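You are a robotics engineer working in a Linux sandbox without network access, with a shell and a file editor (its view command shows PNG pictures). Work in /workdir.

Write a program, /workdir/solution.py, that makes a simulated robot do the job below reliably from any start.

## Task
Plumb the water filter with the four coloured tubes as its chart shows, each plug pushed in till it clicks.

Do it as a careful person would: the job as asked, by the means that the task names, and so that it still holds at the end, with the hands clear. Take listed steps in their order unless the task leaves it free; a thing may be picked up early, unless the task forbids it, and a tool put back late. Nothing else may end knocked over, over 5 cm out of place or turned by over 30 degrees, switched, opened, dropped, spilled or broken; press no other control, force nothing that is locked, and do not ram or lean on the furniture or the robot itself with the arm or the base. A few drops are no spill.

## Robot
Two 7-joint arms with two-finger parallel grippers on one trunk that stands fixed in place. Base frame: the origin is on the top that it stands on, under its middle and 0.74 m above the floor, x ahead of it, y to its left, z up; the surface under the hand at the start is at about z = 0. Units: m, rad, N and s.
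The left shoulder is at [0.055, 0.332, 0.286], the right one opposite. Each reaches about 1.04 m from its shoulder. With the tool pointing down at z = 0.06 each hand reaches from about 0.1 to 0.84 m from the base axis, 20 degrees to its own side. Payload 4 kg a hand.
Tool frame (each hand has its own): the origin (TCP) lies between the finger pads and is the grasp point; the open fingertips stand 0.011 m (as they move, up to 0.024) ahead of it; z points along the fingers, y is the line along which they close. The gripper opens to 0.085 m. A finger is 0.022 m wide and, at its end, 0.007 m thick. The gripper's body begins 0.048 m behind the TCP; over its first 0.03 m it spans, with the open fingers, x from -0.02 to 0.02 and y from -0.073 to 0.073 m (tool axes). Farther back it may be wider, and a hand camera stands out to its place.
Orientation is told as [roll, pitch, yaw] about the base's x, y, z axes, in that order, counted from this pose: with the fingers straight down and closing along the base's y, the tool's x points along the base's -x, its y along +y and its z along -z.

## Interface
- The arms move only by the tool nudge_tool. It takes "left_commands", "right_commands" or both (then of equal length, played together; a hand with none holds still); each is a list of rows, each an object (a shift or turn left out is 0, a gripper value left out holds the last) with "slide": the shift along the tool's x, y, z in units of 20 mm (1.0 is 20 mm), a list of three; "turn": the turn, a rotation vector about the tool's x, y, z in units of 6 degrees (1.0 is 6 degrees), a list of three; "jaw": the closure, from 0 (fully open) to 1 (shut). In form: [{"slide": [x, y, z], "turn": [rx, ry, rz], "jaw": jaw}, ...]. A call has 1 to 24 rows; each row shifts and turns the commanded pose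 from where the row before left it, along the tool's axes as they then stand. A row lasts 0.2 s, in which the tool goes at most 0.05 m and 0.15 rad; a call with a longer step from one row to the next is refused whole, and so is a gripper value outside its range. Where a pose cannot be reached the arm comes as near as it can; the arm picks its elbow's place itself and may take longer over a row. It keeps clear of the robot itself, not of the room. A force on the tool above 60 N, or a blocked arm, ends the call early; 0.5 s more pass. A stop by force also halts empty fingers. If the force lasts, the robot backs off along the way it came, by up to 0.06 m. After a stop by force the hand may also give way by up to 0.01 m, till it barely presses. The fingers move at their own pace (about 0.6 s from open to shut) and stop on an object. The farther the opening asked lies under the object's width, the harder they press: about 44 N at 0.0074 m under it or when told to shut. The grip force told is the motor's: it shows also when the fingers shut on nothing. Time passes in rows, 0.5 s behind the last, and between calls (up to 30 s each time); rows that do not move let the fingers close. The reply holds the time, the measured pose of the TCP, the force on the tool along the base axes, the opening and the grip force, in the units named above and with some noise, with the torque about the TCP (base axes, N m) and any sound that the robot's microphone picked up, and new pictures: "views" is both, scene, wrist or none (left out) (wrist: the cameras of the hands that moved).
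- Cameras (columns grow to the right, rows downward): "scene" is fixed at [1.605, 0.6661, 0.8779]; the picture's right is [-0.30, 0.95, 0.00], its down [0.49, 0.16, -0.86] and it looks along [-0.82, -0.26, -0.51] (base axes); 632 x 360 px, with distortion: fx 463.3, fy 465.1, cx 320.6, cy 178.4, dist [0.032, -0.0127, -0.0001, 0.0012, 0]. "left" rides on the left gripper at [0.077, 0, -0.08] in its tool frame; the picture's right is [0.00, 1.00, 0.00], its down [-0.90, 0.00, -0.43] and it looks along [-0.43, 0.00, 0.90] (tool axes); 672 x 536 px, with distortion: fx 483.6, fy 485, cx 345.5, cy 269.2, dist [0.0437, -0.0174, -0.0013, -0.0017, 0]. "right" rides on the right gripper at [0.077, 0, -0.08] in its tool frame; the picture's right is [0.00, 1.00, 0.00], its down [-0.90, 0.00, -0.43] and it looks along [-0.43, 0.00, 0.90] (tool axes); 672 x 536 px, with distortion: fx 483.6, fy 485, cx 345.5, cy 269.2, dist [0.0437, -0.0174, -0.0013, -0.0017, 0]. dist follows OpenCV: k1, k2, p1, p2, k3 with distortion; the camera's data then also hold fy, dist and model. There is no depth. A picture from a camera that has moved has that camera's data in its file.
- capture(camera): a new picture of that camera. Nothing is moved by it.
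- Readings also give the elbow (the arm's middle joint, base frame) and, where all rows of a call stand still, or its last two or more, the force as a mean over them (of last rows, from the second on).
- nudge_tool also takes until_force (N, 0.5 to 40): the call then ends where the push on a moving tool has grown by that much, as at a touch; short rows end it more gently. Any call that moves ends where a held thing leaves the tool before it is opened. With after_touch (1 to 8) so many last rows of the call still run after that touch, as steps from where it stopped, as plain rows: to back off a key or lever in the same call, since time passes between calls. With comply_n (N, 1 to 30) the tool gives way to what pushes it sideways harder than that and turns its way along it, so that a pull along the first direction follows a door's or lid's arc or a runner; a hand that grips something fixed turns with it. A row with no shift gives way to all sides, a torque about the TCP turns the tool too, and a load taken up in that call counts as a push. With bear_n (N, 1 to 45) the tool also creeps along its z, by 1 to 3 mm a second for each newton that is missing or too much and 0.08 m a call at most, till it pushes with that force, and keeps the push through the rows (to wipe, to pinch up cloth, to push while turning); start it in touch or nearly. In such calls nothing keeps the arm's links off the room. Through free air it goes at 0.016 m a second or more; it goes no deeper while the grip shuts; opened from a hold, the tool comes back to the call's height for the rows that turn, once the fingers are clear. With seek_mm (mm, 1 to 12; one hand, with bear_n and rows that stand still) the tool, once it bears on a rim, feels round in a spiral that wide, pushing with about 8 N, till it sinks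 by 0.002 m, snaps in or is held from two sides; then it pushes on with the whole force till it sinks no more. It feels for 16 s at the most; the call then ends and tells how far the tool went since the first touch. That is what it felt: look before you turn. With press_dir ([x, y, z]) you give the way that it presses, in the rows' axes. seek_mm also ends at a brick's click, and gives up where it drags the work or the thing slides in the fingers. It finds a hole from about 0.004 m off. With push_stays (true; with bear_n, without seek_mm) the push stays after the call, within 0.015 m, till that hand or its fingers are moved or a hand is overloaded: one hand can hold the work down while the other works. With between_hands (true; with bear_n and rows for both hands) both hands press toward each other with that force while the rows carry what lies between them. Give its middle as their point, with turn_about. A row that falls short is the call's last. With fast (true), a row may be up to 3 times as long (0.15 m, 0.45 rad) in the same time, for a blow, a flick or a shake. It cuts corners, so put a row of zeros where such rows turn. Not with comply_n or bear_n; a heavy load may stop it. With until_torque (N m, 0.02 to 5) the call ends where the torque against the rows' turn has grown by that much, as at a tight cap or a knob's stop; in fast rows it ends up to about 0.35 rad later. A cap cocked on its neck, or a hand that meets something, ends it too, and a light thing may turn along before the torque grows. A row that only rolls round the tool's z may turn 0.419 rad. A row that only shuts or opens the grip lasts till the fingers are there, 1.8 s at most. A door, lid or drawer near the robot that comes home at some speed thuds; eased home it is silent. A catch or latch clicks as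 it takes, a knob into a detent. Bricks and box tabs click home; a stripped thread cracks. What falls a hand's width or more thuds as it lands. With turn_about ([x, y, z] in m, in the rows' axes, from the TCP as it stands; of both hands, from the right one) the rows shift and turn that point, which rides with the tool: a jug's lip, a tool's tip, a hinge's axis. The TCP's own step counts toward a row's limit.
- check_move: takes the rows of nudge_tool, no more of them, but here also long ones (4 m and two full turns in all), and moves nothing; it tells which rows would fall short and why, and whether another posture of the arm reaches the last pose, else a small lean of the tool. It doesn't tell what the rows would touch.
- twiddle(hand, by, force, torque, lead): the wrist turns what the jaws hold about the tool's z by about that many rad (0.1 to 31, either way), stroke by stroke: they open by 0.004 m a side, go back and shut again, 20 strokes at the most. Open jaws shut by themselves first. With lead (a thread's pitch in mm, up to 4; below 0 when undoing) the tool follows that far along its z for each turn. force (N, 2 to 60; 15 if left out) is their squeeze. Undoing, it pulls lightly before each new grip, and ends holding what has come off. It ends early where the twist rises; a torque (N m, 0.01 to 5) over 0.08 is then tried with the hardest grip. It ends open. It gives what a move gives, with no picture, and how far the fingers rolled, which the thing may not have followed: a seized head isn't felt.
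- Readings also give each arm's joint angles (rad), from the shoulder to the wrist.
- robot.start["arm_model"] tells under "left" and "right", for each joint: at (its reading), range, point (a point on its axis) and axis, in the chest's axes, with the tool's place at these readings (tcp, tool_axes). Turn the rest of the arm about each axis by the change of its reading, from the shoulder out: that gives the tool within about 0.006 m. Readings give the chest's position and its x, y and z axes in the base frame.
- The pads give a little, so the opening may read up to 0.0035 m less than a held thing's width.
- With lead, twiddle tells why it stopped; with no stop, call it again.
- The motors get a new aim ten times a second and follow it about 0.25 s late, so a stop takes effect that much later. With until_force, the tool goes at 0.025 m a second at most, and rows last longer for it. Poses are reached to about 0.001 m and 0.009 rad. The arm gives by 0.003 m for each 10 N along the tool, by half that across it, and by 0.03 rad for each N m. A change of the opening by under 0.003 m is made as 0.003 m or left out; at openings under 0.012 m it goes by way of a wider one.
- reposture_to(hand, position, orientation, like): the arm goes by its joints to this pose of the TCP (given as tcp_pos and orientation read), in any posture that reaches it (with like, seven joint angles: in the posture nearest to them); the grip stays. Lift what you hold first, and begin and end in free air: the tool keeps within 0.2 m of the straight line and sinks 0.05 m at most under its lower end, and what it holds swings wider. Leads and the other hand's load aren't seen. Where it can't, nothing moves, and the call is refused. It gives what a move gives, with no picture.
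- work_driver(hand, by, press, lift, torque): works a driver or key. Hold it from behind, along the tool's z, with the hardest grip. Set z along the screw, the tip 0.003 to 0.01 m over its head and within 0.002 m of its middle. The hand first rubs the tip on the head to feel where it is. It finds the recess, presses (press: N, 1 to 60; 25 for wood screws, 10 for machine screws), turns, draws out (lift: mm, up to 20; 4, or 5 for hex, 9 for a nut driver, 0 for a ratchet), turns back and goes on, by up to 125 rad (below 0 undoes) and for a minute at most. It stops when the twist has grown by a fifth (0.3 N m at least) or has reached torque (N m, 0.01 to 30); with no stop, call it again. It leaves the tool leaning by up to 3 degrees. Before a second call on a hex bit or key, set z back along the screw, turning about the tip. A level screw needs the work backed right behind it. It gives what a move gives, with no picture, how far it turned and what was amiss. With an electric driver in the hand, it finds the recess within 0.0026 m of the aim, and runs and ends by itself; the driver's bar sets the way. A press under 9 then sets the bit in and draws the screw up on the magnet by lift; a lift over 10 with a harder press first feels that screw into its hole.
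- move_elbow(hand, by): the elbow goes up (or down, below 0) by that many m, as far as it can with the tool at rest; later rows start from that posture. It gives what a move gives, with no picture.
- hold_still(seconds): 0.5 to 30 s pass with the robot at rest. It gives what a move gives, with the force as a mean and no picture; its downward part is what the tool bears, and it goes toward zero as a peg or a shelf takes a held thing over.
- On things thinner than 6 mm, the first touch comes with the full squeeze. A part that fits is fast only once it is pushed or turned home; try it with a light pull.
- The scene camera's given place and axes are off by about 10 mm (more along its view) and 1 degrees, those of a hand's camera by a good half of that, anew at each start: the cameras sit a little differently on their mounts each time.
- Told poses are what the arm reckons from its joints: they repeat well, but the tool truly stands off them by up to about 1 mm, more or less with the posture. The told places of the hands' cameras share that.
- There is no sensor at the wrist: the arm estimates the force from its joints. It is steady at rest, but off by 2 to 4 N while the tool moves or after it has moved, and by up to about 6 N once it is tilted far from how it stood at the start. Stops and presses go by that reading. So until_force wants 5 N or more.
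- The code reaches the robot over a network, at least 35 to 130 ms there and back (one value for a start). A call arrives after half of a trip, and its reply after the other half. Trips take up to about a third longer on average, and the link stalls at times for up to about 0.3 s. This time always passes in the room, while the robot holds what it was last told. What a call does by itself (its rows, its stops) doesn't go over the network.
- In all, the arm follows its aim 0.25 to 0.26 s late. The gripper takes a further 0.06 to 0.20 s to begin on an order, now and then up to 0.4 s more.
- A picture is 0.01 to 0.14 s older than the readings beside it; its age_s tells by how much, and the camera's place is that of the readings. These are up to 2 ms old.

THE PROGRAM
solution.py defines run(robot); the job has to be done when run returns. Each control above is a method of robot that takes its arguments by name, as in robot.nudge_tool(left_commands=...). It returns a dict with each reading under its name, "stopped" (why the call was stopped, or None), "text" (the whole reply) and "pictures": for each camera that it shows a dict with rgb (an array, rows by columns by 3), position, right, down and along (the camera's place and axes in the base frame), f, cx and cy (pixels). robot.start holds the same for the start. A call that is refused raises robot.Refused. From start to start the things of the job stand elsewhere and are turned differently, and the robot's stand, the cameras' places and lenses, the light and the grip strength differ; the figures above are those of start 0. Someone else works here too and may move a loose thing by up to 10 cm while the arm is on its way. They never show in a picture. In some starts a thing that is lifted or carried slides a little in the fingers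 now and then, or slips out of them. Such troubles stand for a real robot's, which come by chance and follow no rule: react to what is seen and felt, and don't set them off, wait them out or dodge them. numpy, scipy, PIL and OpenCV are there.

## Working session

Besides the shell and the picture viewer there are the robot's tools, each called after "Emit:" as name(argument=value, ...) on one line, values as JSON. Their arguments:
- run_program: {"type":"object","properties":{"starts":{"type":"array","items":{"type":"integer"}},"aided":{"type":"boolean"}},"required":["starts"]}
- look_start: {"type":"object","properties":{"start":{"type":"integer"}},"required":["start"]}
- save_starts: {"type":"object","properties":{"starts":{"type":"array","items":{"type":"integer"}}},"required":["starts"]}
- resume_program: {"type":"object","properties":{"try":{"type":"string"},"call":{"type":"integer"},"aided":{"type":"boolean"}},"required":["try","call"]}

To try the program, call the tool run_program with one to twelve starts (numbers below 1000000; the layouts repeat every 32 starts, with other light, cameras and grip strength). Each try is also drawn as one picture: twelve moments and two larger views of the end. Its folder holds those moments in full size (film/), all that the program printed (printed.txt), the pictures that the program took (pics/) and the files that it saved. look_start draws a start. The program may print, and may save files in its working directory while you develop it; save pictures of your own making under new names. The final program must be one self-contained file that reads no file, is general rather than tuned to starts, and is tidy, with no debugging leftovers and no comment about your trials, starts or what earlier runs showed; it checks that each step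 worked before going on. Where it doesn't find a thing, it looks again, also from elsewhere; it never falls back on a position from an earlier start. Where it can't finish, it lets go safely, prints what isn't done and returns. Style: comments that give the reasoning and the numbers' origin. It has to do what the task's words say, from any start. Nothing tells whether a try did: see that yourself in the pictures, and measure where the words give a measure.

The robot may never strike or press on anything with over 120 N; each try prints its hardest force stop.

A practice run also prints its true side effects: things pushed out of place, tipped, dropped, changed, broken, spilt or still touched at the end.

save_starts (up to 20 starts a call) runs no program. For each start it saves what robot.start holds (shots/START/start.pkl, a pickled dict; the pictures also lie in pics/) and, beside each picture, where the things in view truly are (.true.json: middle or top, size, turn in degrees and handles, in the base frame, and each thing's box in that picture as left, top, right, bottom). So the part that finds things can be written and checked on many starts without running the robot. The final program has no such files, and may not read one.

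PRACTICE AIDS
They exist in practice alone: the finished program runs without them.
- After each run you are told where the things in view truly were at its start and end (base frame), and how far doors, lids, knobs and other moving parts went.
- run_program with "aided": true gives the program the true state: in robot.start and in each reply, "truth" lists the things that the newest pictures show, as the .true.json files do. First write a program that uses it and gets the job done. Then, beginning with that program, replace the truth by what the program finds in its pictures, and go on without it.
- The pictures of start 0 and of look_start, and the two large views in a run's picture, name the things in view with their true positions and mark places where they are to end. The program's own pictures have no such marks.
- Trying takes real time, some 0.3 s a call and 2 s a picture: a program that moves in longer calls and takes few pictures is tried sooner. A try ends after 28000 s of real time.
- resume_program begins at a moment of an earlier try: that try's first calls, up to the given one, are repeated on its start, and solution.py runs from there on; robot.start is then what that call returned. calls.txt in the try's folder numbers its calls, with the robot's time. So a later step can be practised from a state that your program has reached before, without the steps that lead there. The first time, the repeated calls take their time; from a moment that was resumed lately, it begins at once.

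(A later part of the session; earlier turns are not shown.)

```bash
cd /workdir && cat src/e_arm.py src/f_start.py
```

```text
# ---------------------------------------------------------------- the arm

class Trouble(Exception):
    """A step that could not be done."""


# What the arm keeps off, as boxes (low corner, high corner) in the filter's frame.
OBSTACLES = np.array([
    [(-0.10, -0.25, 0.0), (0.0, 0.25, 0.08)],           # the block with the sockets
    [(-0.105, -0.22, 0.0), (-0.088, 0.22, 0.505)],      # the chart's board
    [(-0.09, -0.23, 0.0), (-0.010, 0.16, 0.225)],       # canisters and supply nipple
    [(-0.09, 0.20, 0.0), (0.008, 0.23, 0.24)],          # the spout, which juts out over the face
    [(-2.0, -2.0, -1.0), (2.0, 2.0, 0.0)],              # the table
    [(-2.0, -2.0, 0.0), (-0.45, 2.0, 2.0)],             # the wall behind
    [(-2.0, -2.0, 0.79), (-0.22, 2.0, 2.0)],            # the shelf on it
])
BOARD = OBSTACLES[1]
# The hand as balls (x, y, z, radius) in the tool's axes: wrist, its sensor pod, palm, knuckles, camera.
HAND_BALLS = np.array([(0, 0, -0.31, 0.065), (0, 0, -0.26, 0.055), (0, 0, -0.21, 0.052), (0, 0, -0.17, 0.05),
                       (0.06, 0.025, -0.17, 0.035), (0.06, -0.025, -0.17, 0.035), (0, 0, -0.135, 0.042),
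                       (0, 0, -0.105, 0.04), (0, 0.05, -0.07, 0.022), (0, -0.05, -0.07, 0.022),
                       (0.083, 0, -0.09, 0.032)])
TOOL_DOWN = np.diag([-1.0, 1.0, -1.0])    # the tool's axes at the orientation (0, 0, 0)
FULL_OPENING = 0.085
FINGERTIP = 0.024                         # how far the nearly shut fingers reach past the TCP
COMFORT = 0.02                            # room beyond which a posture is good enough


def hand_axes(tilt=0.0, roll=0.0, yaw=0.0):
    """Tool axes in the filter's frame, from degrees. At nought the fingers point down and close along
    the face, with the camera away from it. tilt leans the wrist away from the face, roll leans it to
    the left, and yaw turns all that about the vertical."""
    return turn(np.radians(yaw) * Z) @ turn(np.radians(roll) * X) @ turn(np.radians(tilt) * Y) @ np.diag([1.0, -1, -1])


def free_room(centres, radii):
    """The room between each of some balls and the obstacles."""
    outside = np.maximum(np.maximum(OBSTACLES[:, 0] - centres[:, None], centres[:, None] - OBSTACLES[:, 1]), 0)
    return np.linalg.norm(outside, axis=2).min(axis=1) - radii


def cover_fingers(view, pose, width):
    """Marks the fingers in a hand's view: wedges 22 mm wide, which draw back by 13 mm as they open."""
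    tip = FINGERTIP - 0.013 * (width / FULL_OPENING) ** 2 + 0.001
    for side in (1, -1):
        wedge = [(x, side * (width / 2 + y), z) for x in (-0.012, 0.012)
                 for y, z in ((-0.0007, tip), (0.011, tip), (-0.0007, -0.04), (0.04, -0.04))]
        view.cover(pose[0] + wedge @ pose[1].T)


class Arm:
    """One arm. Poses are (position, axes) in its frame, which is the filter's once that is known."""

    def __init__(self, robot, side):
        self.robot, self.side = robot, side
        self.reading = robot.start
        self.model = robot.start["arm_model"][side]
        self.limits = np.array(self.model["range"])
        self.limits[3, 0] = 0.3           # a nearly straight elbow cannot follow the rows
        self.mount = np.zeros(6)
        self.doubt = 0.0                  # by how much the filter may stand elsewhere
        self.wrist_middle = 0.0           # the last joint stays within half a turn of this, so as to wind up no tube
        self.heard = []
        self.holding = False
        self.set_frame(Frame())

    def set_frame(self, frame):
        self.frame = frame
        chest, chest_axes = np.array(self.robot.start["chest position"]), np.array(self.robot.start["chest axes"])
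        self.joint_points = frame.from_base(np.array(self.model["point"]) @ chest_axes + chest)
        self.joint_axes = np.array([unit(a) for a in self.model["axis"]]) @ chest_axes @ frame.axes
        self.rest_position = frame.from_base(np.array(self.model["tcp"]) @ chest_axes + chest)
        self.rest_axes = turn(turn_vector((np.array(self.model["tool_axes"]) @ chest_axes @ frame.axes).T))
        self.aim = self.pose              # the commanded pose, from which the next rows count

    # ---- readings

    @property
    def pose(self):
        axes = Rotation.from_euler("xyz", self.reading[self.side + "_orientation"]).as_matrix() @ TOOL_DOWN
        return self.frame.from_base(self.reading[self.side + "_tcp_pos"]), self.frame.axes.T @ axes

    @property
    def joints(self):
        return np.array(self.reading[self.side + "_joint angles"])

    @property
    def force(self):
        told = self.reading.get(self.side + "_mean force", self.reading[self.side + "_contact_force"])
        return np.array(told) @ self.frame.axes

    @property
    def width(self):
        return self.reading[self.side + "_width"]

    def call(self, control, **arguments):
        """Calls one of the robot's moves and takes in its reply. Gives why it was stopped or refused, or None."""
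        try:
            self.reading = control(**arguments)
        except self.robot.Refused as refusal:
            return str(refusal)
        self.heard += [line for line in self.reading["text"].splitlines() if line.startswith("heard")]
        return self.reading["stopped"]

    def look(self):
        view = View(self.robot.capture(camera=self.side)["pictures"][self.side], self.frame, self.mount)
        cover_fingers(view, self.pose, self.width)
        return view

    # ---- the model

    def chain(self, joints):
        """The tool's pose and each joint's point and axis at these joint angles."""
        rotation, shift = np.eye(3), np.zeros(3)
        points, axes = np.empty((7, 3)), np.empty((7, 3))
        for i, (point, axis) in enumerate(zip(self.joint_points, self.joint_axes)):
            points[i], axes[i] = rotation @ point + shift, rotation @ axis
            rotation = rotation @ turn(axis * (joints[i] - self.model["at"][i]))
            shift = points[i] - rotation @ point
        return (rotation @ self.rest_position + shift, rotation @ self.rest_axes), points, axes

    def gaps(self, joints):
        """The room round each of the balls that stand for the arm. The links are 46 mm in radius; toward
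        the elbow they bulge to 88 mm, each to its own side of that joint. The rest is a margin."""
        (position, axes), points, hinges = self.chain(joints)
        along = np.linspace(0, 1, 9)[:, None]
        shoulder, elbow, wrist = points[[1, 3, 5]]
        upper, lower = along * (shoulder - elbow), along * (wrist - elbow)
        centres = np.vstack([elbow + upper, elbow + lower, elbow + 0.36 * upper + 0.05 * hinges[3],
                             elbow + 0.36 * lower - 0.05 * hinges[3], position + HAND_BALLS[:, :3] @ axes.T])
        radii = np.r_[np.repeat((0.066, 0.062, 0.057, 0.057), len(along)), HAND_BALLS[:, 3]]
        return free_room(centres, radii)

    def room(self, joints):
        """The least room to an obstacle or (4 rad counting as 1 m) to a joint's limit."""
        to_limit = np.minimum(joints - self.limits[:, 0], self.limits[:, 1] - joints).min()
        return min(self.gaps(joints).min() - self.doubt, (to_limit - 0.03) / 4)

    @property
    def floor(self):
        """The least room that a move must leave: none, or a little less than the arm has if that is under none."""
        return min(0.0, self.room(self.joints) - 0.002)

    def solve(self, joints, pose, rounds=2):
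        """Steps to a pose with the least joint motion, as the robot's rows take them. Also gives
        what is left of the way and the direction in which the joints can move with the tool at rest."""
        for _ in range(rounds):
            (position, axes), points, hinges = self.chain(joints)
            error = np.r_[pose[0] - position, cv2.Rodrigues(pose[1] @ axes.T)[0].ravel()]
            left, sizes, right = np.linalg.svd(np.r_[np.cross(hinges, position - points).T, hinges.T])
            step = right[:6].T @ (sizes / (sizes ** 2 + 1e-4) * (left.T @ error))
            joints = joints + step * min(1.0, 0.4 / (np.abs(step).max() + 1e-9))
        return joints, np.linalg.norm(error[:3]) + 0.2 * np.linalg.norm(error[3:]), right[6]

    def rehearse(self, joints, poses):
        """The least room on straight ways through the poses."""
        least = np.inf
        for pose in poses:
            for part in between(self.chain(joints)[0], pose, 0.025, 0.1):
                joints, miss, _ = self.solve(joints, part)
                least = min(least, self.room(joints), 0.05 - 10 * miss)
        return least

    def swings(self, joints):
        """The postures that the elbow can swing to with the tool at rest, each with how far that is."""
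        pose, floor = self.chain(joints)[0], min(0.0, self.room(joints))
        found = [(0.0, joints)]
        for sign in (1, -1):
            posture, heading = joints, sign * self.solve(joints, pose, 1)[2]
            for far in np.arange(1, 21) * 0.15:
                posture, _, free = self.solve(posture + 0.15 * heading, pose)
                heading = free * np.sign(free @ heading)
                if self.room(posture) < floor:
                    break
                found.append((far, posture))
        return found

    def may_reach(self, pose):
        """A quick test of a pose: the hand is free, and the links (0.421 and 0.314 long) span to the wrist."""
        balls = pose[0] + HAND_BALLS[:, :3] @ pose[1].T
        span = np.linalg.norm(balls[0] - self.joint_points[1])
        return 0.245 < span < 0.725 and free_room(balls, HAND_BALLS[:, 3]).min() > 0

    def posture_for(self, pose):
        """The roomiest posture at a pose and its room; below nought, the pose is out of the question.
        The search starts from the elbow up or out, over the line from the shoulder to the wrist."""
        if not self.may_reach(pose):
            return None, -1.0
        reach = pose[0] + pose[1] @ HAND_BALLS[0, :3] - self.joint_points[1]
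        up = self.joint_axes[0, 2]
        heading = np.arctan2(*(self.frame.axes @ reach)[1::-1])
        best = None, -1.0
        for out in (0.0, 0.7, -0.7, 1.3, -1.3):
            shoulder = up * (heading - 0.6 * out), 0.6 + 0.3 * out ** 2, up * -1.2 * out
            seed = np.array([*shoulder, 1.5, 0, 1.0, self.wrist_middle])
            seed[6] += turn_vector(pose[1] @ self.chain(seed)[0][1].T) @ self.chain(seed)[2][6]
            joints, miss, _ = self.solve(seed, pose, 14)
            room = self.room(joints) if miss < 0.002 else -1.0
            if room > best[1]:
                best = joints, room
            if room > COMFORT:
                return best
        if best[0] is not None:
            best = max(((posture, self.room(posture)) for _, posture in self.swings(best[0])), key=lambda b: b[1])
        return best

    def room_at(self, *poses):
        return min(self.posture_for(pose)[1] for pose in poses)

    # ---- moving

    def play(self, rows, **options):
        """Plays rows. Gives why they were stopped, or None."""
        for first in range(0, len(rows), 24):
            stopped = self.call(self.robot.nudge_tool, **{self.side + "_commands": rows[first:first + 24]}, **options)
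            if stopped:
                self.aim = self.pose
                return stopped
        return None

    def rows_to(self, pose, step=0.03):
        """The rows that take the commanded pose straight to a pose, at step metres a row."""
        rows = []
        for part in between(self.aim, pose, step, min(0.12, 8 * step)):
            position, axes = self.aim
            rows.append({"slide": (axes.T @ (part[0] - position) / 0.02).tolist(),
                         "turn": (turn_vector(axes.T @ part[1]) / np.radians(6)).tolist()})
            self.aim = part
        return rows

    def slide(self, pose, step=0.03, rest=0, **options):
        return self.play(self.rows_to(pose, step) + [{}] * rest, **options)

    def reposture(self, joints, pose=None):
        """Goes to these joint angles, with the tool exactly at a pose if one is given."""
        pose = pose or self.chain(joints)[0]
        orientation = Rotation.from_matrix(self.frame.axes @ pose[1] @ TOOL_DOWN).as_euler("xyz")
        stopped = self.call(self.robot.reposture_to, hand=self.side, position=self.frame.to_base(pose[0]).tolist(),
                            orientation=orientation.tolist(), like=joints.tolist())
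        self.aim = self.pose if stopped else pose
        if stopped:
            raise Trouble(stopped)

    def blend(self, goal, through=()):
        """Postures that blend the joints over to a goal while the TCP keeps to straight lines through
        some places. They lie close together, which leaves the robot no other way."""
        start = self.joints
        places = np.array([self.chain(start)[0][0], *through, self.chain(goal)[0][0]])
        lengths = np.cumsum(np.r_[0, np.linalg.norm(np.diff(places, axis=0), axis=1) + 1e-6])
        count = int(max(np.abs(goal - start).max() / 0.6, lengths[-1] / 0.08)) + 1
        return [self.bend_to(start + (goal - start) * way / lengths[-1],
                             np.array([np.interp(way, lengths, coordinates) for coordinates in places.T]))
                for way in np.union1d(np.linspace(0, lengths[-1], count + 1), lengths)[1:]]

    def change_posture(self, pose):
        """Goes to a pose by the joints, into the posture that suits it best; tells whether there was room."""
        goal, room = self.posture_for(pose)
        postures = self.blend(goal) if room > 0 else []
        if not postures or min(self.room(joints) for joints in postures) < self.floor - 0.008:
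            return False
        for joints in postures[:-1]:
            self.reposture(joints)
        self.reposture(goal, pose)
        return True

    def bend_to(self, joints, place):
        """The nearest posture with the TCP at a place and the hand as upright as it was, or as
        nearly so as the limits of the joints allow."""
        axes = self.chain(joints)[0][1]
        for _ in range(12):
            joints = np.clip(self.solve(joints, (place, axes))[0], *(self.limits + (0.06, -0.06)).T)
            axes = self.chain(joints)[0][1]
        return joints

    def creep(self, pose):
        """A short step in a tight place, in which the elbow swings and the hand leans to gain room; tells
        how far the joints went. The weights rate 1 mm off the place like 15 mm of room, 6 degrees of
        lean or 1.5 rad of a joint. Steps of 0.25 rad keep the tool within 2 mm of its line."""
        def errors(joints):
            position, axes = self.chain(joints)[0]
            return np.r_[3000 * (position - pose[0]), 200 * over(COMFORT, self.gaps(joints)),
                         (stiff, stiff, 300) * turn_vector(axes @ pose[1].T), 2 * (joints - start)]

        stiff = 30 + 2000 * over(BOARD[1, 2] + 0.01, pose[0][2])      # fingers beside the board can lean less
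        start = np.clip(self.joints, *(self.limits + (0.03, -0.03)).T)
        bounds = np.clip([start - 0.25, start + 0.25], *(self.limits + (0.029, -0.029)).T)
        joints = least_squares(errors, start, bounds=bounds).x
        self.reposture(joints)
        return np.abs(joints - start).max()

    def prepare(self, poses):
        """Swings the elbow as little as gives room on the way through the poses; tells that room."""
        room = self.rehearse(self.joints, poses)
        if room >= COMFORT:
            return room
        tried = [(self.rehearse(posture, poses), far, posture) for far, posture in self.swings(self.joints)]
        room, far, posture = max(tried, key=lambda t: min(t[0], 1.5 * COMFORT) - 0.005 * t[1])
        if far > 0 and room > 0:
            start, pose = self.joints, self.aim
            # The joints move in proportion, so short swings keep the tool in its place.
            try:
                for share in np.linspace(0, 1, int(far / 0.5) + 2)[1:]:
                    self.reposture(self.solve(start + share * (posture - start), self.chain(start)[0], 4)[0], pose)
            except Trouble:
                return self.rehearse(self.joints, poses)
        return room

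    def move(self, pose, then=(), step=0.03, **options):
        """A straight move through free air, in a posture that also suits the poses that follow."""
        if self.prepare([pose, *then]) < self.floor and (not then or self.prepare([pose]) < self.floor):
            if not self.change_posture(pose):
                raise Trouble("no clear way for the arm")
        start = self.aim
        for _ in range(3):
            stopped = self.slide(pose, step, **options)
            if stopped and (self.holding or "left the tool" not in stopped):
                # A taut tube clings to the fingers; a few centimetres back it drops off.
                self.slide(between(self.aim, start, 0.05)[0], 0.01)
                raise Trouble(stopped)
            # The arm scatters round its aim by half a millimetre; what is more is an error of the aim.
            off = np.linalg.norm(self.pose[0] - pose[0]) + 0.1 * np.linalg.norm(turn_vector(self.pose[1] @ pose[1].T))
            self.aim = between(self.aim, self.pose, count=2)[0] if off < 0.003 else self.pose
            if off < 0.003:
                return
        raise Trouble("the arm does not reach its pose")

    def open_to(self, width):
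        self.play([{"jaw": float(1 - width / FULL_OPENING)}])


def between(start, end, step=1.0, angle=1.0, count=None):
    """Evenly spaced poses after start, up to and with end."""
    shift, spin = end[0] - start[0], turn_vector(end[1] @ start[1].T)
    count = count or int(max(np.linalg.norm(shift) / step, np.linalg.norm(spin) / angle)) + 1
    return [(start[0] + shift * k / count, turn(spin * k / count) @ start[1]) for k in range(1, count + 1)]


# ---------------------------------------------------------------- getting ready

def hand_pose(x, y, z, tilt=0.0, roll=0.0, yaw=0.0):
    return np.array([x, y, z]), hand_axes(tilt, roll, yaw)


# Poses from which the hand camera sees the face, from far to near and from different sides, so that
# an error of its mount cannot pass for a shift of the filter.
SIDE_VIEW = hand_pose(0.20, -0.34, 0.35, 35, 0, -50)
OVERVIEW = hand_pose(0.14, -0.15, 0.33, 20, 0, -25)
FACE_VIEWS = [hand_pose(0.12, -0.06, 0.19, 20, 0, -35), hand_pose(0.10, 0.04, 0.17, 10, 10, 30),
              hand_pose(0.09, 0.09, 0.09, 20, 15, 0), hand_pose(0.11, -0.03, 0.09, 35, 0, -15),
              hand_pose(0.09, -0.12, 0.09, 15, 0, 10)]
CHART_VIEWS = [hand_pose(0.13, -0.20, 0.43, 63, 0, -35), hand_pose(0.10, -0.15, 0.41, 62, 0, -30),
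               hand_pose(0.12, -0.25, 0.43, 60, 0, -45)]


def find_filter(robot):
    """Both arms, set to the filter's rough frame. If it does not show, the hands may be hiding it:
    they rise and draw in toward their shoulders bit by bit, and all cameras look again."""
    arms = [Arm(robot, side) for side in ("left", "right")]
    for _ in range(4):
        for camera in ("scene", "left", "right"):
            frame = locate_filter(robot.capture(camera=camera)["pictures"][camera])
            if frame is not None:
                for arm in arms:
                    arm.set_frame(frame)
                return arms
        for arm in arms:
            inward = unit((arm.joint_points[1] - arm.aim[0]) * (1, 1, 0))
            arm.slide((arm.aim[0] + 0.04 * inward + 0.01 * Z, arm.aim[1]), 0.005, until_force=7)
    raise Trouble("the filter does not show")


def look_again(arm, *others):
    """Sets the arms' frame anew from a hand's view of the whole face. That is good to a centimetre,
    if a third of the marks' weight shows."""
    view = View(arm.look().picture)
    place, score = refine_place(view, log_colour(view.rgb, 1.5), np.insert(arm.frame.numbers, 2, 0.0))
    log("overview", *place.round(4), score)
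    if score > 6:
        for each in arm, *others:
            each.set_frame(Frame(*place[[0, 1, 3]]))
            each.doubt = 0.01


def come_forward(arm):
    """Brings a hand out from over the filter, where the forearm may all but touch the shelf. If a finger
    (they spread 6 cm) may be behind the board, the tips are lifted 2 cm over its top first."""
    place, axes = arm.chain(arm.joints)[0]
    if place[1] + 0.06 + arm.doubt > BOARD[0, 1]:
        for _ in range(5):
            if arm.creep((place, axes)) < 0.2:
                break
        for pose in between((place, axes), (place + over(0.532, place[2]) * Z, axes), 0.02):
            arm.creep(pose)
        place = pose[0]
    for pose in between((place, axes), (place + (0.05 - place[0]) * X - 0.01 * Y, axes), 0.04):
        arm.creep(pose)


def get_ready(arms):
    """Takes the arm that is nearer to the sockets to the overview, and the other one out of its way."""
    for arm in arms:
        arm.doubt = 0.03
    arm, idle = sorted(arms, key=lambda a: np.linalg.norm(a.joint_points[1] - 0.1 * X))
    if idle.pose[0][0] > -0.05:
        # The working hand is then by the board, and needs to know better where that stands.
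        with contextlib.suppress(Trouble):
            idle.move(SIDE_VIEW)
            look_again(idle, arm)
        ahead = idle.frame.axes @ (idle.pose[0] - idle.joint_points[1])
        for _ in range(2):
            idle.reposture(idle.joints - np.eye(7)[0] * np.arctan2(ahead[1], ahead[0]) * idle.joint_axes[0, 2] / 2)
    posture, room = arm.posture_for(OVERVIEW)
    if room < 0:
        raise Trouble("the filter is out of reach")
    if arm.pose[0][0] < 0:
        come_forward(arm)
    x, y, z = arm.pose[0]
    for joints in arm.blend(posture, [np.array([max(x, 0.09), min(y - 0.02, -0.15), z])]):
        arm.reposture(joints)
    arm.wrist_middle = arm.posture_for(hand_pose(0.1, 0.0, 0.1, 20))[0][6]
    return arm


def measure_filter(arm):
    """Sets the arm's frame and its camera's mount from the sockets' rims."""
    look_again(arm)
    for _ in range(3):
        sightings, miss = [], np.inf
        for pose in FACE_VIEWS:
            with contextlib.suppress(Trouble):
                arm.move(pose)
                view = arm.look()
                rims = find_rims(view, 0.006 if len(sightings) > 1 else 0.02, 0.6)
                log("rims", [r[0] for r in rims])
                if len(rims) > 1:
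                    point = arm.pose[0] + 0.008 * arm.pose[1][:, 2]
                    sightings.append((view.picture, rims, arm.frame.to_base(point), finger_column(view, point)))
                    frame, arm.mount, miss = calibrate(sightings, arm.frame)
                    arm.set_frame(frame)
                    log("CAL", *frame.numbers.round(5), *arm.mount.round(5), round(miss, 3))
        # A pixel is 0.3 mm on the face in these views.
        if len(sightings) > 2 and miss < 0.5:
            arm.doubt = 0.0
            return
    raise Trouble("the sockets could not be measured")


def chart_colours(view):
    """The colour of the line under each of the chart's dots, or None for one that does not show.
    Each line is sought 10 mm to either side, in a strip 12 to 17 mm under its dot."""
    image = log_colour(view.rgb, 0.6)
    strip = np.array([[y * Y - z * Z for z in np.linspace(0.012, 0.017, 6)] for y in np.linspace(-0.01, 0.01, 41)])
    inks = np.array([unit(np.subtract(swatch[2], np.mean(swatch[2]))) for swatch in SWATCHES])
    colours = []
    for dot in DOTS:
        seen = view.sample(image, dot + strip).mean(axis=1)
        likeness = (seen - np.median(seen, axis=0)) @ inks.T
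        colours.append(int(likeness.max(axis=0).argmax()) if likeness.max() > 0.2 else None)
    return colours


def read_chart(arm):
    """The colour that belongs in each socket; a reading counts once it gives each tube two ends."""
    for pose in CHART_VIEWS:
        with contextlib.suppress(Trouble):
            arm.move(pose)
            colours = chart_colours(arm.look())
            if all(colours.count(colour) == 2 for colour in range(len(COLOURS))):
                return colours
    raise Trouble("the chart could not be read")
```

```bash
cd /workdir && cat src/g_hand.py
```

```text
# ---------------------------------------------------------------- taking hold

TILT = 20                 # keeps the hand off the canisters and the spout while a level plug goes in
PLUG_SIZE, TUBE_SIZE = 0.016, 0.006
TRAVEL = 0.07             # fingertips at this height pass over the plugs that are in
ROLLS = (0, 7, -7, 14, -14, 21, -21)


def raised(pose, height):
    """The pose moved straight up or down till the fingertips are at this height."""
    return pose[0] + (height - pose[0][2] - FINGERTIP * pose[1][2, 2]) * Z, pose[1]


def drawn_back(pose):
    """The pose drawn back along the fingers till their tips are at travelling height, by 4 cm at least."""
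    far = (raised(pose, TRAVEL)[0][2] - pose[0][2]) / -pose[1][2, 2]
    return pose[0] - max(far, 0.04) * pose[1][:, 2], pose[1]


class Grip:
    """A way to take a plug or a tube from above, with the fingers 8 mm wider than it. Their tips reach
    past its axis by sink, or as far as keeps their corners 1 mm off the table. They stay behind its
    middle by back: 2 mm keep them off the face when a plug is home. The cost says how much a plainer
    grip is preferred, in metres of gap."""

    def __init__(self, thing, size=PLUG_SIZE, tilt=TILT, roll=0.0, aside=0.0, back=0.002, sink=0.006, flip=False):
        self.thing, self.size, self.opening, self.lean = thing, size, size + 0.008, (tilt, roll, flip)
        level = axes_along(thing.axes[:, 0])
        axes = level @ hand_axes(tilt, roll, 0 if flip else 180)
        middle = thing.middle - back * level[:, 0] + aside * axes[:, 1]
        corner = 0.011 * abs(axes[2, 0]) + (self.opening / 2 + 0.007) * abs(axes[2, 1])
        drop = min(sink, middle[2] - corner - 0.001)
        self.sink, self.lowest = drop / -axes[2, 2], middle[2] - drop - corner
        self.bite = drop + 0.007 * abs(axes[2, 0])        # the lower end of tilted pads reaches deeper
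        self.pose = middle + (self.sink - FINGERTIP) * axes[:, 2], axes
        self.cost = (0.00005 * abs(roll) + 0.3 * abs(aside) + 0.2 * abs(back)
                     - 0.2 * self.bite - 0.6 * min(self.bite, 0.003))

    def gap(self, points, own):
        """The least room that the fingers have on their way down, leaving out a few stray points. A finger
        is 7 mm thick at its end and 12 mm a little higher; only the thing's own colour may lie between them."""
        x, y, z = ((points - self.pose[0]) @ self.pose[1]).T
        x, y = np.abs(x), np.abs(y) - self.opening / 2
        outer = 0.007 + np.clip(0.4 * (FINGERTIP - z), 0, 0.005)
        gaps = np.max([x - 0.011, y - outer, z - FINGERTIP, np.where(own, -y, -1.0)], axis=0)
        if self.lowest > TUBE_SIZE - 0.0005:
            # The tips pass over tubes on the table, though the cloud shows these up to 12 mm high.
            gaps = gaps[points[:, 2] > 0.012]
        corners = self.pose[0] + [(a, b, FINGERTIP) for a in (-0.011, 0.011) for b in (-0.02, 0.02)] @ self.pose[1].T
        return min(np.sort(np.r_[gaps, np.ones(6)])[5], corners[:, 0].min() + 0.002)


def plug_grips(plug):
    """Grips that can take a plug into its socket."""
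    grips = [Grip(plug, PLUG_SIZE, TILT, roll, aside, back, sink) for roll in ROLLS
             for aside in (0.0, 0.0015, -0.0015) for back in (0.002, 0.005) for sink in (0.006, 0.002, -0.0016)]
    return [grip for grip in grips if grip.bite > 0.0004]


def handles(arm, scene, step):
    """Grips that can move a plug: on itself or on its tube, the nearer the better, from either side.
    For far ones the hand has to lean along the face, toward the shoulder."""
    plug, skip = step.plug, step.skip

    def leans(thing):
        inward = np.sign(arm.joint_points[1, 1] - thing.middle[1]) * axes_along(thing.axes[:, 0])[1, :2] * (-1, 1)
        angles = (0, 0), (18, 0), (-18, 0), (0, 12), (0, -12), *np.outer((18, 26, 34, 42), inward).round()
        return [(sign * tilt, sign * roll, sign < 0) for sign in (1, -1) for tilt, roll in angles]

    grips = [Grip(plug, PLUG_SIZE, tilt, roll, 0.0, back, sink, flip) for tilt, roll, flip in leans(plug)
             for back in (0.0, 0.007, -0.007) for sink in (0.004, 0.001) if plug.match > 0.8 and not skip]
    # Near views tell the tube's course better, unless they lose it where it runs under another.
    course = max(scene.trace(plug), step.course[:-5], key=len)
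    for number, place in enumerate(course[skip:skip + 40]):
        # The cloud is 4 mm too fat on top.
        place = Plug(plug.colour, np.r_[place.middle[:2], max(place.middle[2] - 0.004, TUBE_SIZE / 2)], place.axes)
        for tilt, roll, flip in leans(place):
            grips.append(Grip(place, TUBE_SIZE, tilt, roll, back=0.0, flip=flip))
            grips[-1].cost += 0.0005 + 0.00015 * number + 0.00004 * abs(tilt)
    for grip in grips:
        grip.cost += 0.001 * (grip.pose[1][0, 0] < 0.2)
    return [grip for grip in grips if grip.bite > -0.0012]


def best_grip(arm, scene, grips):
    """The grip within the arm's reach that has the best gap (3 mm is plenty) for its cost, and that gap."""
    rated = []
    for thing, group in itertools.groupby(grips, lambda grip: grip.thing):
        near = np.linalg.norm(scene.points[:, :2] - thing.middle[:2], axis=1) < 0.06
        points, last = scene.points[near], scene.views[-1]
        # A point that the latest view shows in the thing's colour is part of it or lies under it.
        own = (scene.colours[near] == thing.colour) | (last.sample(last.tints[0], points)[:, thing.colour] > 0.5)
        stems = scene.stems[np.linalg.norm(scene.stems - thing.middle, axis=1) < 0.06]
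        points, own = np.vstack([points, stems]), np.r_[own, np.ones(len(stems), bool)]
        rated += [(grip, grip.gap(points, own)) for grip in group if arm.may_reach(grip.pose)]

    def worth_of(grip, gap):
        return min(gap, 0.003, 3 * gap) - grip.cost

    best, best_worth, rooms = (None, -1.0), -1.0, {}
    for grip, gap in sorted(rated, key=lambda r: -worth_of(*r)):
        if worth_of(grip, gap) < best_worth or len(rooms) > 150:
            break
        if (grip.thing, grip.lean) not in rooms:
            rooms[grip.thing, grip.lean] = arm.room_at(grip.pose, drawn_back(grip.pose))
        room = rooms[grip.thing, grip.lean]
        worth = worth_of(grip, gap) - 0.2 * max(0.0, 0.015 - room)
        if room > 0.003 and worth > best_worth:
            best, best_worth = (grip, gap), worth
    return best


def hover(arm, grip):
    """Goes over a grip with the fingers ready, and gives the view from there."""
    arm.open_to(grip.opening)
    arm.move(drawn_back(grip.pose), [grip.pose])
    return arm.look()


def take(arm, grip):
    """Goes down to a grip and shuts the fingers, unless they have landed on something."""
    if abs(arm.width - grip.opening) > 0.003:
        arm.open_to(grip.opening)
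    arm.move(drawn_back(grip.pose), [grip.pose])
    if arm.rehearse(arm.joints, [grip.pose]) < -0.005:
        raise Trouble("no clear way for the arm")
    arm.slide(grip.pose, 0.005, until_force=8)
    short = (grip.pose[0] - arm.pose[0]) @ grip.pose[1][:, 2]
    log("down short %.1f" % (1000 * short), arm.force)
    if short > max(grip.sink, 0.0) + 0.002:
        raise Trouble("the fingers landed on something")
    arm.open_to(0.0)
    log("width", arm.width)
    if not -0.003 < arm.width - grip.size < 0.0013:
        raise Trouble("the fingers missed")
    arm.holding = True


def let_go(arm):
    """Opens the fingers and draws them back. A bent tube springs round and would wedge in a narrow opening."""
    arm.open_to(0.034 if arm.holding else min(arm.width + 0.008, FULL_OPENING))
    arm.holding = False
    arm.prepare([drawn_back(arm.aim)])
    arm.slide(drawn_back(arm.aim), 0.015)


def set_down(arm):
    """Lowers what is held till it rests, clear of the face, and takes the fingers out from among the tubes."""
    if arm.holding and arm.width > 0.002:
        arm.slide((arm.aim[0] + max(0.0, 0.08 - arm.aim[0][0]) * X, arm.aim[1]), 0.005, until_force=8)
        arm.slide(raised(arm.aim, 0.009), 0.005, until_force=6)
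    if arm.holding or arm.aim[0][2] < raised(arm.aim, TRAVEL - 0.005)[0][2]:
        let_go(arm)


# ---------------------------------------------------------------- freeing a plug

def shortened(vectors, length):
    return vectors * over(1, length / (np.linalg.norm(vectors, axis=1, keepdims=True) + 1e-6))


def dragged(plug, handle, shifts, angle):
    """How far a plug moves and what its yaw becomes, when its tube is shifted and turned at a handle.
    The plug follows a pull in full, but across the tube it lags: by 45 mm at 150 mm from the grip,
    and like a beam's end with the cube of that length. Let go, the tube takes back some 15 mm and
    most of the hand's turn; but the plug turns by 3 rad for each metre that it goes sideways."""
    lever = plug.middle - handle
    lag = 0.045 * (np.linalg.norm(lever) / 0.15) ** 3
    along, left = axes_along(plug.axes[:, 0] * (1, 1, 0)).T[:2]
    moved = shifts + turn(angle * Z) @ lever - lever
    pulled = np.outer(moved @ along, along)
    moved = shortened(pulled + shortened(moved - pulled, lag), 0.015)
    return moved, plug.yaw + angle / 3 + 3 * moved @ left


def astray(arm, middles, backs, yaws):
    """How far plugs lie from where the cameras see them well and the arm can take them to a socket.
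    backs are the ways from their tips to their tubes."""
    lean = np.radians(TILT)
    wrists = middles + (FINGERTIP - HAND_BALLS[0, 2]) * (np.sin(lean) * backs + np.cos(lean) * Z)
    in_view = np.clip(middles[:, :2], (0.05, -0.24), (0.2, 0.15))
    # The links span 0.735 at full stretch, and beyond 1.5 rad of yaw the last joint may be at its limit.
    return (np.linalg.norm(middles[:, :2] - in_view, axis=1)
            + over(np.linalg.norm(wrists - arm.joint_points[1], axis=1), 0.69) + 0.1 * over(np.abs(yaws), 1.5))


def free_place(arm, scene, step, grip):
    """Where to take a grip so that the plug comes to lie in the open, within reach and toward the face:
    the hand's pose, and whether the fingers can get there along the table. Costs are in metres of way.
    The more tries have been in vain, the farther the plug has to go."""
    plug, handle, tries = step.plug, grip.thing.middle, step.tries
    # The plug and the first 13 cm of its tube move along, so they are in nobody's way.
    riding = np.array([plug.at(TIP * X), plug.middle, *(place.middle for place in scene.trace(plug)[:22])])
    stays = (scene.colours != plug.colour) | (cKDTree(riding[:, :2]).query(scene.points[:, :2])[0] > 0.018)
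    others = cKDTree(np.vstack([np.unique(scene.points[stays, :2], axis=0), (9.0, 9.0)]))      # never empty

    def clearance(points):
        return np.minimum(others.query(points[..., :2])[0], points[..., 0] + 0.02).min(axis=-1)

    def way_is_free(start, ways, width):
        """Whether a thing can slide these ways without coming closer to a tube than it is."""
        least = clearance(start + ways[:, None] * np.linspace(0.1, 1, 19)[:, None])
        return least > min(width / 2 + 0.009, clearance(start[None]) - 0.003)

    shifts = np.mgrid[-0.14:0.141:0.01, -0.2:0.201:0.01, 0:1].reshape(3, -1).T
    hand_slides = way_is_free(handle, shifts, grip.size)
    hand_cost = np.linalg.norm(shifts, axis=1) + 8 * over(0.022, clearance((handle + shifts)[:, None]))
    # A loop that lies over the tube rises with it, so that fingers inside it cannot leave it.
    for loop in step.above:
        depth = scene.depth_in(loop.colour, handle)
        hand_cost += 30 * (depth > 0) * over(min(depth, 0.02), scene.depth_in(loop.colour, handle + shifts))
    options = []
    for angle in np.radians(np.arange(-45, 46, 15)):
        moved, yaws = dragged(plug, handle, shifts, angle)
        middles, backs = plug.middle + moved, np.outer(np.cos(yaws), X) + np.outer(np.sin(yaws), Y)
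        bodies = middles[:, None] + backs[:, None] * np.array([[-0.02], [0.0], [0.02]])
        slides = hand_slides & way_is_free(plug.middle, moved, PLUG_SIZE)
        costs = (hand_cost + 0.04 * ~slides + 0.04 * abs(angle) + 0.1 * over(np.abs(yaws), 0.9)
                 + 4 * astray(arm, middles, backs, yaws) + step.drawback(middles, yaws)
                 + 8 * over(0.03 + 0.002 * tries, clearance(bodies))
                 + 8 * over(0.02 + 0.015 * tries, np.linalg.norm(moved, axis=1)))
        spin = turn(angle * Z)
        poses = [(handle + shift + spin @ (grip.pose[0] - handle), spin @ grip.pose[1]) for shift in shifts]
        reachable = (n for n in np.argsort(costs) if arm.may_reach(poses[n]))
        options += [(costs[n], poses[n], slides[n]) for n in itertools.islice(reachable, 60)]
    for _, pose, slides in sorted(options, key=lambda option: option[0]):
        if arm.room_at(pose, drawn_back(pose)) > 0.005:
            log("free place", 1000 * (pose[0] - grip.pose[0]), np.degrees(turn_vector(pose[1] @ grip.pose[1].T)), "cost %.3f" % _, slides)
            return pose, slides
    raise Trouble("no free place for the plug")


def free_plug(arm, scene, step):
    """Brings a plug that the fingers cannot get at into the open."""
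    grip, gap = best_grip(arm, scene, handles(arm, scene, step))
    if grip is not None:
        scene.add(hover(arm, grip))
        grip, gap = best_grip(arm, scene, [*handles(arm, scene, step), grip])
    if grip is None or gap < -0.004:
        raise Trouble("no room for the fingers on the tube")
    log("handle", grip.thing, grip.size, grip.lean, "sink %.1f gap %.1f" % (1000 * grip.sink, 1000 * gap))
    (place, axes), along_table = free_place(arm, scene, step, grip)
    take(arm, grip)
    place += arm.aim[0] - grip.pose[0]    # the fingers may have stopped a little short
    for pose in arm.aim, (place, axes):
        lifted = (pose[0] + 0.003 * Z, pose[1]) if along_table else raised(pose, TRAVEL - 0.01)
        arm.move(lifted, step=0.01, until_force=9)
    arm.slide((place + 0.001 * Z, axes), 0.005, until_force=6)
    let_go(arm)


# ---------------------------------------------------------------- plugging in

STAND_OFF = 0.015         # from here the camera sees past the stem to its socket
DEPTH = TIP - HOME        # how deep the stem is in once it has clicked
# How the hand rocks a plug that jams under the push, as (metres lower, degrees of pitch).
# The tilted pads push a little above the axis, so it mostly wants its body lower.
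ROCKING = [(0.001, 0), (0.004, 1), (0.006, 3), (0.0, 0), (-0.003, -3)]


class Held:
    """A plug in the hand, kept in the tool's axes."""

    def __init__(self, plug, pose):
        self.colour = plug.colour
        self.middle, self.axes = pose[1].T @ (plug.middle - pose[0]), pose[1].T @ plug.axes

    def plug(self, pose):
        return Plug(self.colour, pose[0] + pose[1] @ self.middle, pose[1] @ self.axes)

    def pose_for(self, tip, roll):
        """The hand's pose that points the plug at the face with its tip at a place."""
        axes = hand_axes(TILT, roll)
        axes = Rotation.align_vectors([-X], [axes @ self.axes[:, 0]])[0].as_matrix() @ axes
        return tip - axes @ (self.middle + TIP * self.axes[:, 0]), axes


def take_plug(arm, grip):
    take(arm, grip)
    # The pads centre the plug and turn it till two flats lie against them.
    held = Held(grip.thing, arm.pose)
    along = unit(held.axes[:, 0] * (1, 0, 1))
    held.middle, held.axes = held.middle * (1, 0, 1), np.c_[along, Y, np.cross(along, Y)]
    return held


def over_socket(home):
    return raised((home[0] + 0.045 * X, home[1]), TRAVEL)


def socket_roll(arm, held, socket):
    """The least roll of the hand at which the arm has good room at a socket, else the roomiest."""
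    rooms = {}
    for roll in (*ROLLS, 30, -30):
        home = held.pose_for(SOCKETS[socket] - DEPTH * X, roll)
        rooms[roll] = arm.room_at(home, over_socket(home))
        if rooms[roll] > 0.012:
            break
    if max(rooms.values()) < 0.002:
        raise Trouble("the socket is out of reach")
    return max(rooms, key=rooms.get)


def push_home(arm, mouth):
    """Pushes the plug, whose stem is in its socket, till it clicks; tells whether it did. The arm and
    the pads give about 1 mm for each 1.5 N."""
    position, axes = arm.pose[0], arm.aim[1]
    ahead = 0.0
    arm.heard.clear()

    def push(lower, pitch):
        nonlocal ahead
        ahead = min(ahead + np.clip((24 - arm.force[0]) / 1500, -0.002, 0.004), 0.042)
        spin = turn(np.radians(pitch) * Y)
        stopped = arm.slide((mouth + spin @ (position - mouth) - ahead * X - lower * Z, spin @ axes), 0.004)
        return stopped or any("snap" in sound for sound in arm.heard)

    ended = False
    while not ended and arm.force[0] < 19 and ahead < 0.04:
        ended = push(*ROCKING[0])
    for rock in ROCKING[1:]:
        ended = ended or push(*rock)
    log("push", arm.heard, "ahead %.1f" % (1000 * ahead), arm.force)
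    arm.slide(arm.pose, 0.005)
    return any("snap" in sound for sound in arm.heard)


def find_hole(arm, held, socket, roll):
    """Looks at the plug in the hand and at its socket, and moves the stem in till it bears. Gives the
    socket's mouth as the arm reckons it, or None if the stem is not in."""
    view = arm.look()
    seen = fit_edges(view, held.plug(arm.pose), np.array([0.0025, 0.0008, 0.002]), np.array([0.02, 0.08, 0.02]))
    mouth = SOCKETS[socket] + socket_shift(view)
    log("before", held.plug(arm.pose), "seen", seen, "shift", 1000 * (mouth - SOCKETS[socket]))
    held = Held(seen, arm.pose)

    def depth():
        return mouth[0] - held.plug(arm.pose).at(TIP * X)[0]

    arm.slide(held.pose_for(mouth + 0.005 * X, roll), 0.004, until_force=7)
    arm.slide(held.pose_for(mouth - 0.013 * X, roll), 0.003, until_force=7)
    log("touch", "depth %.1f" % (1000 * depth()), 1000 * (held.plug(arm.pose).at(TIP * X) - mouth), arm.force)
    if depth() < 0.004:
        tip = held.middle + TIP * held.axes[:, 0]
        arm.play([{}, {}], bear_n=10, seek_mm=4, press_dir=(arm.aim[1].T @ -X).tolist(), turn_about=tip.tolist())
        arm.aim = arm.pose
        log("SEEK", "depth %.1f" % (1000 * depth()), 1000 * (held.plug(arm.pose).at(TIP * X) - mouth))
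    return mouth if depth() > 0.004 else None


def plug_in(arm, grip, socket, woven):
    """Takes a plug to its socket and pushes it in; tells whether it clicked. woven says that its tube
    runs under a loop that the plug has to be lifted out of."""
    roll = socket_roll(arm, Held(grip.thing, Grip(grip.thing).pose), socket)
    held = take_plug(arm, grip)
    before, home = (held.pose_for(SOCKETS[socket] + out * X, roll) for out in (STAND_OFF, -DEPTH))
    # A tube that snags must not be torn from its plug, nor pull another plug out, which takes over 10 N.
    arm.move(drawn_back(arm.aim), step=0.01, until_force=9)
    above = over_socket(home)
    corner = above[0] + (arm.aim[0][1] - above[0][1]) * Y, above[1]
    if woven and arm.room_at(corner) > 0.01:
        # The loop rises with the tube and would catch on the fingers, but near the face it is held down.
        arm.move(corner, [above], 0.01, until_force=9)
    arm.move(above, [before, home], 0.015, until_force=9)
    for _ in range(2):
        arm.move(before, [home], 0.01, until_force=9)
        log("carried", "roll", roll, arm.force, arm.width)
        if arm.width < 0.0145:
            raise Trouble("the plug slipped out of the fingers")
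        mouth = find_hole(arm, held, socket, roll)
        if mouth is not None:
            clicked = push_home(arm, mouth)
            let_go(arm)
            # A fresh grip takes the strain off a plug that has jammed.
            return clicked or press_home(arm, held.colour, socket)
        arm.slide((arm.aim[0] + 0.008 * X, arm.aim[1]), 0.004)
    raise Trouble("the stem did not find its socket")


def stands_out(view, colour, socket):
    """The plug in a socket as a near view shows it, and how far it stands out from home."""
    shift = socket_shift(view)
    guess = plug_at_socket(colour, socket, 0.003)
    guess.middle += shift
    plug = fit_plug([view], guess, np.array([0.005, 0.0007, 0.0004]), np.array([0.3, 0.02, 0.02]))
    log("seated", plug, 1000 * shift)
    return plug, plug.middle[0] - shift[0] - HOME


def press_home(arm, colour, socket):
    """Sees to a plug that is in its socket but perhaps not home; tells whether it is home now. One that
    has not clicked stands out by 4 mm or more; one that has can be drawn out by 2 mm of play."""
    plug = plug_at_socket(colour, socket, 0.003)
    roll = socket_roll(arm, Held(plug, Grip(plug).pose), socket)
    plug, out = stands_out(hover(arm, Grip(plug, roll=roll)), colour, socket)
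    if plug.match < 0.8:
        raise Trouble("the plug is not in its socket")
    if out < 0.0014:
        return True
    take_plug(arm, Grip(plug, roll=roll))
    clicked = push_home(arm, plug.at((HOME + out) * X))
    let_go(arm)
    return clicked or out < 0.003
```

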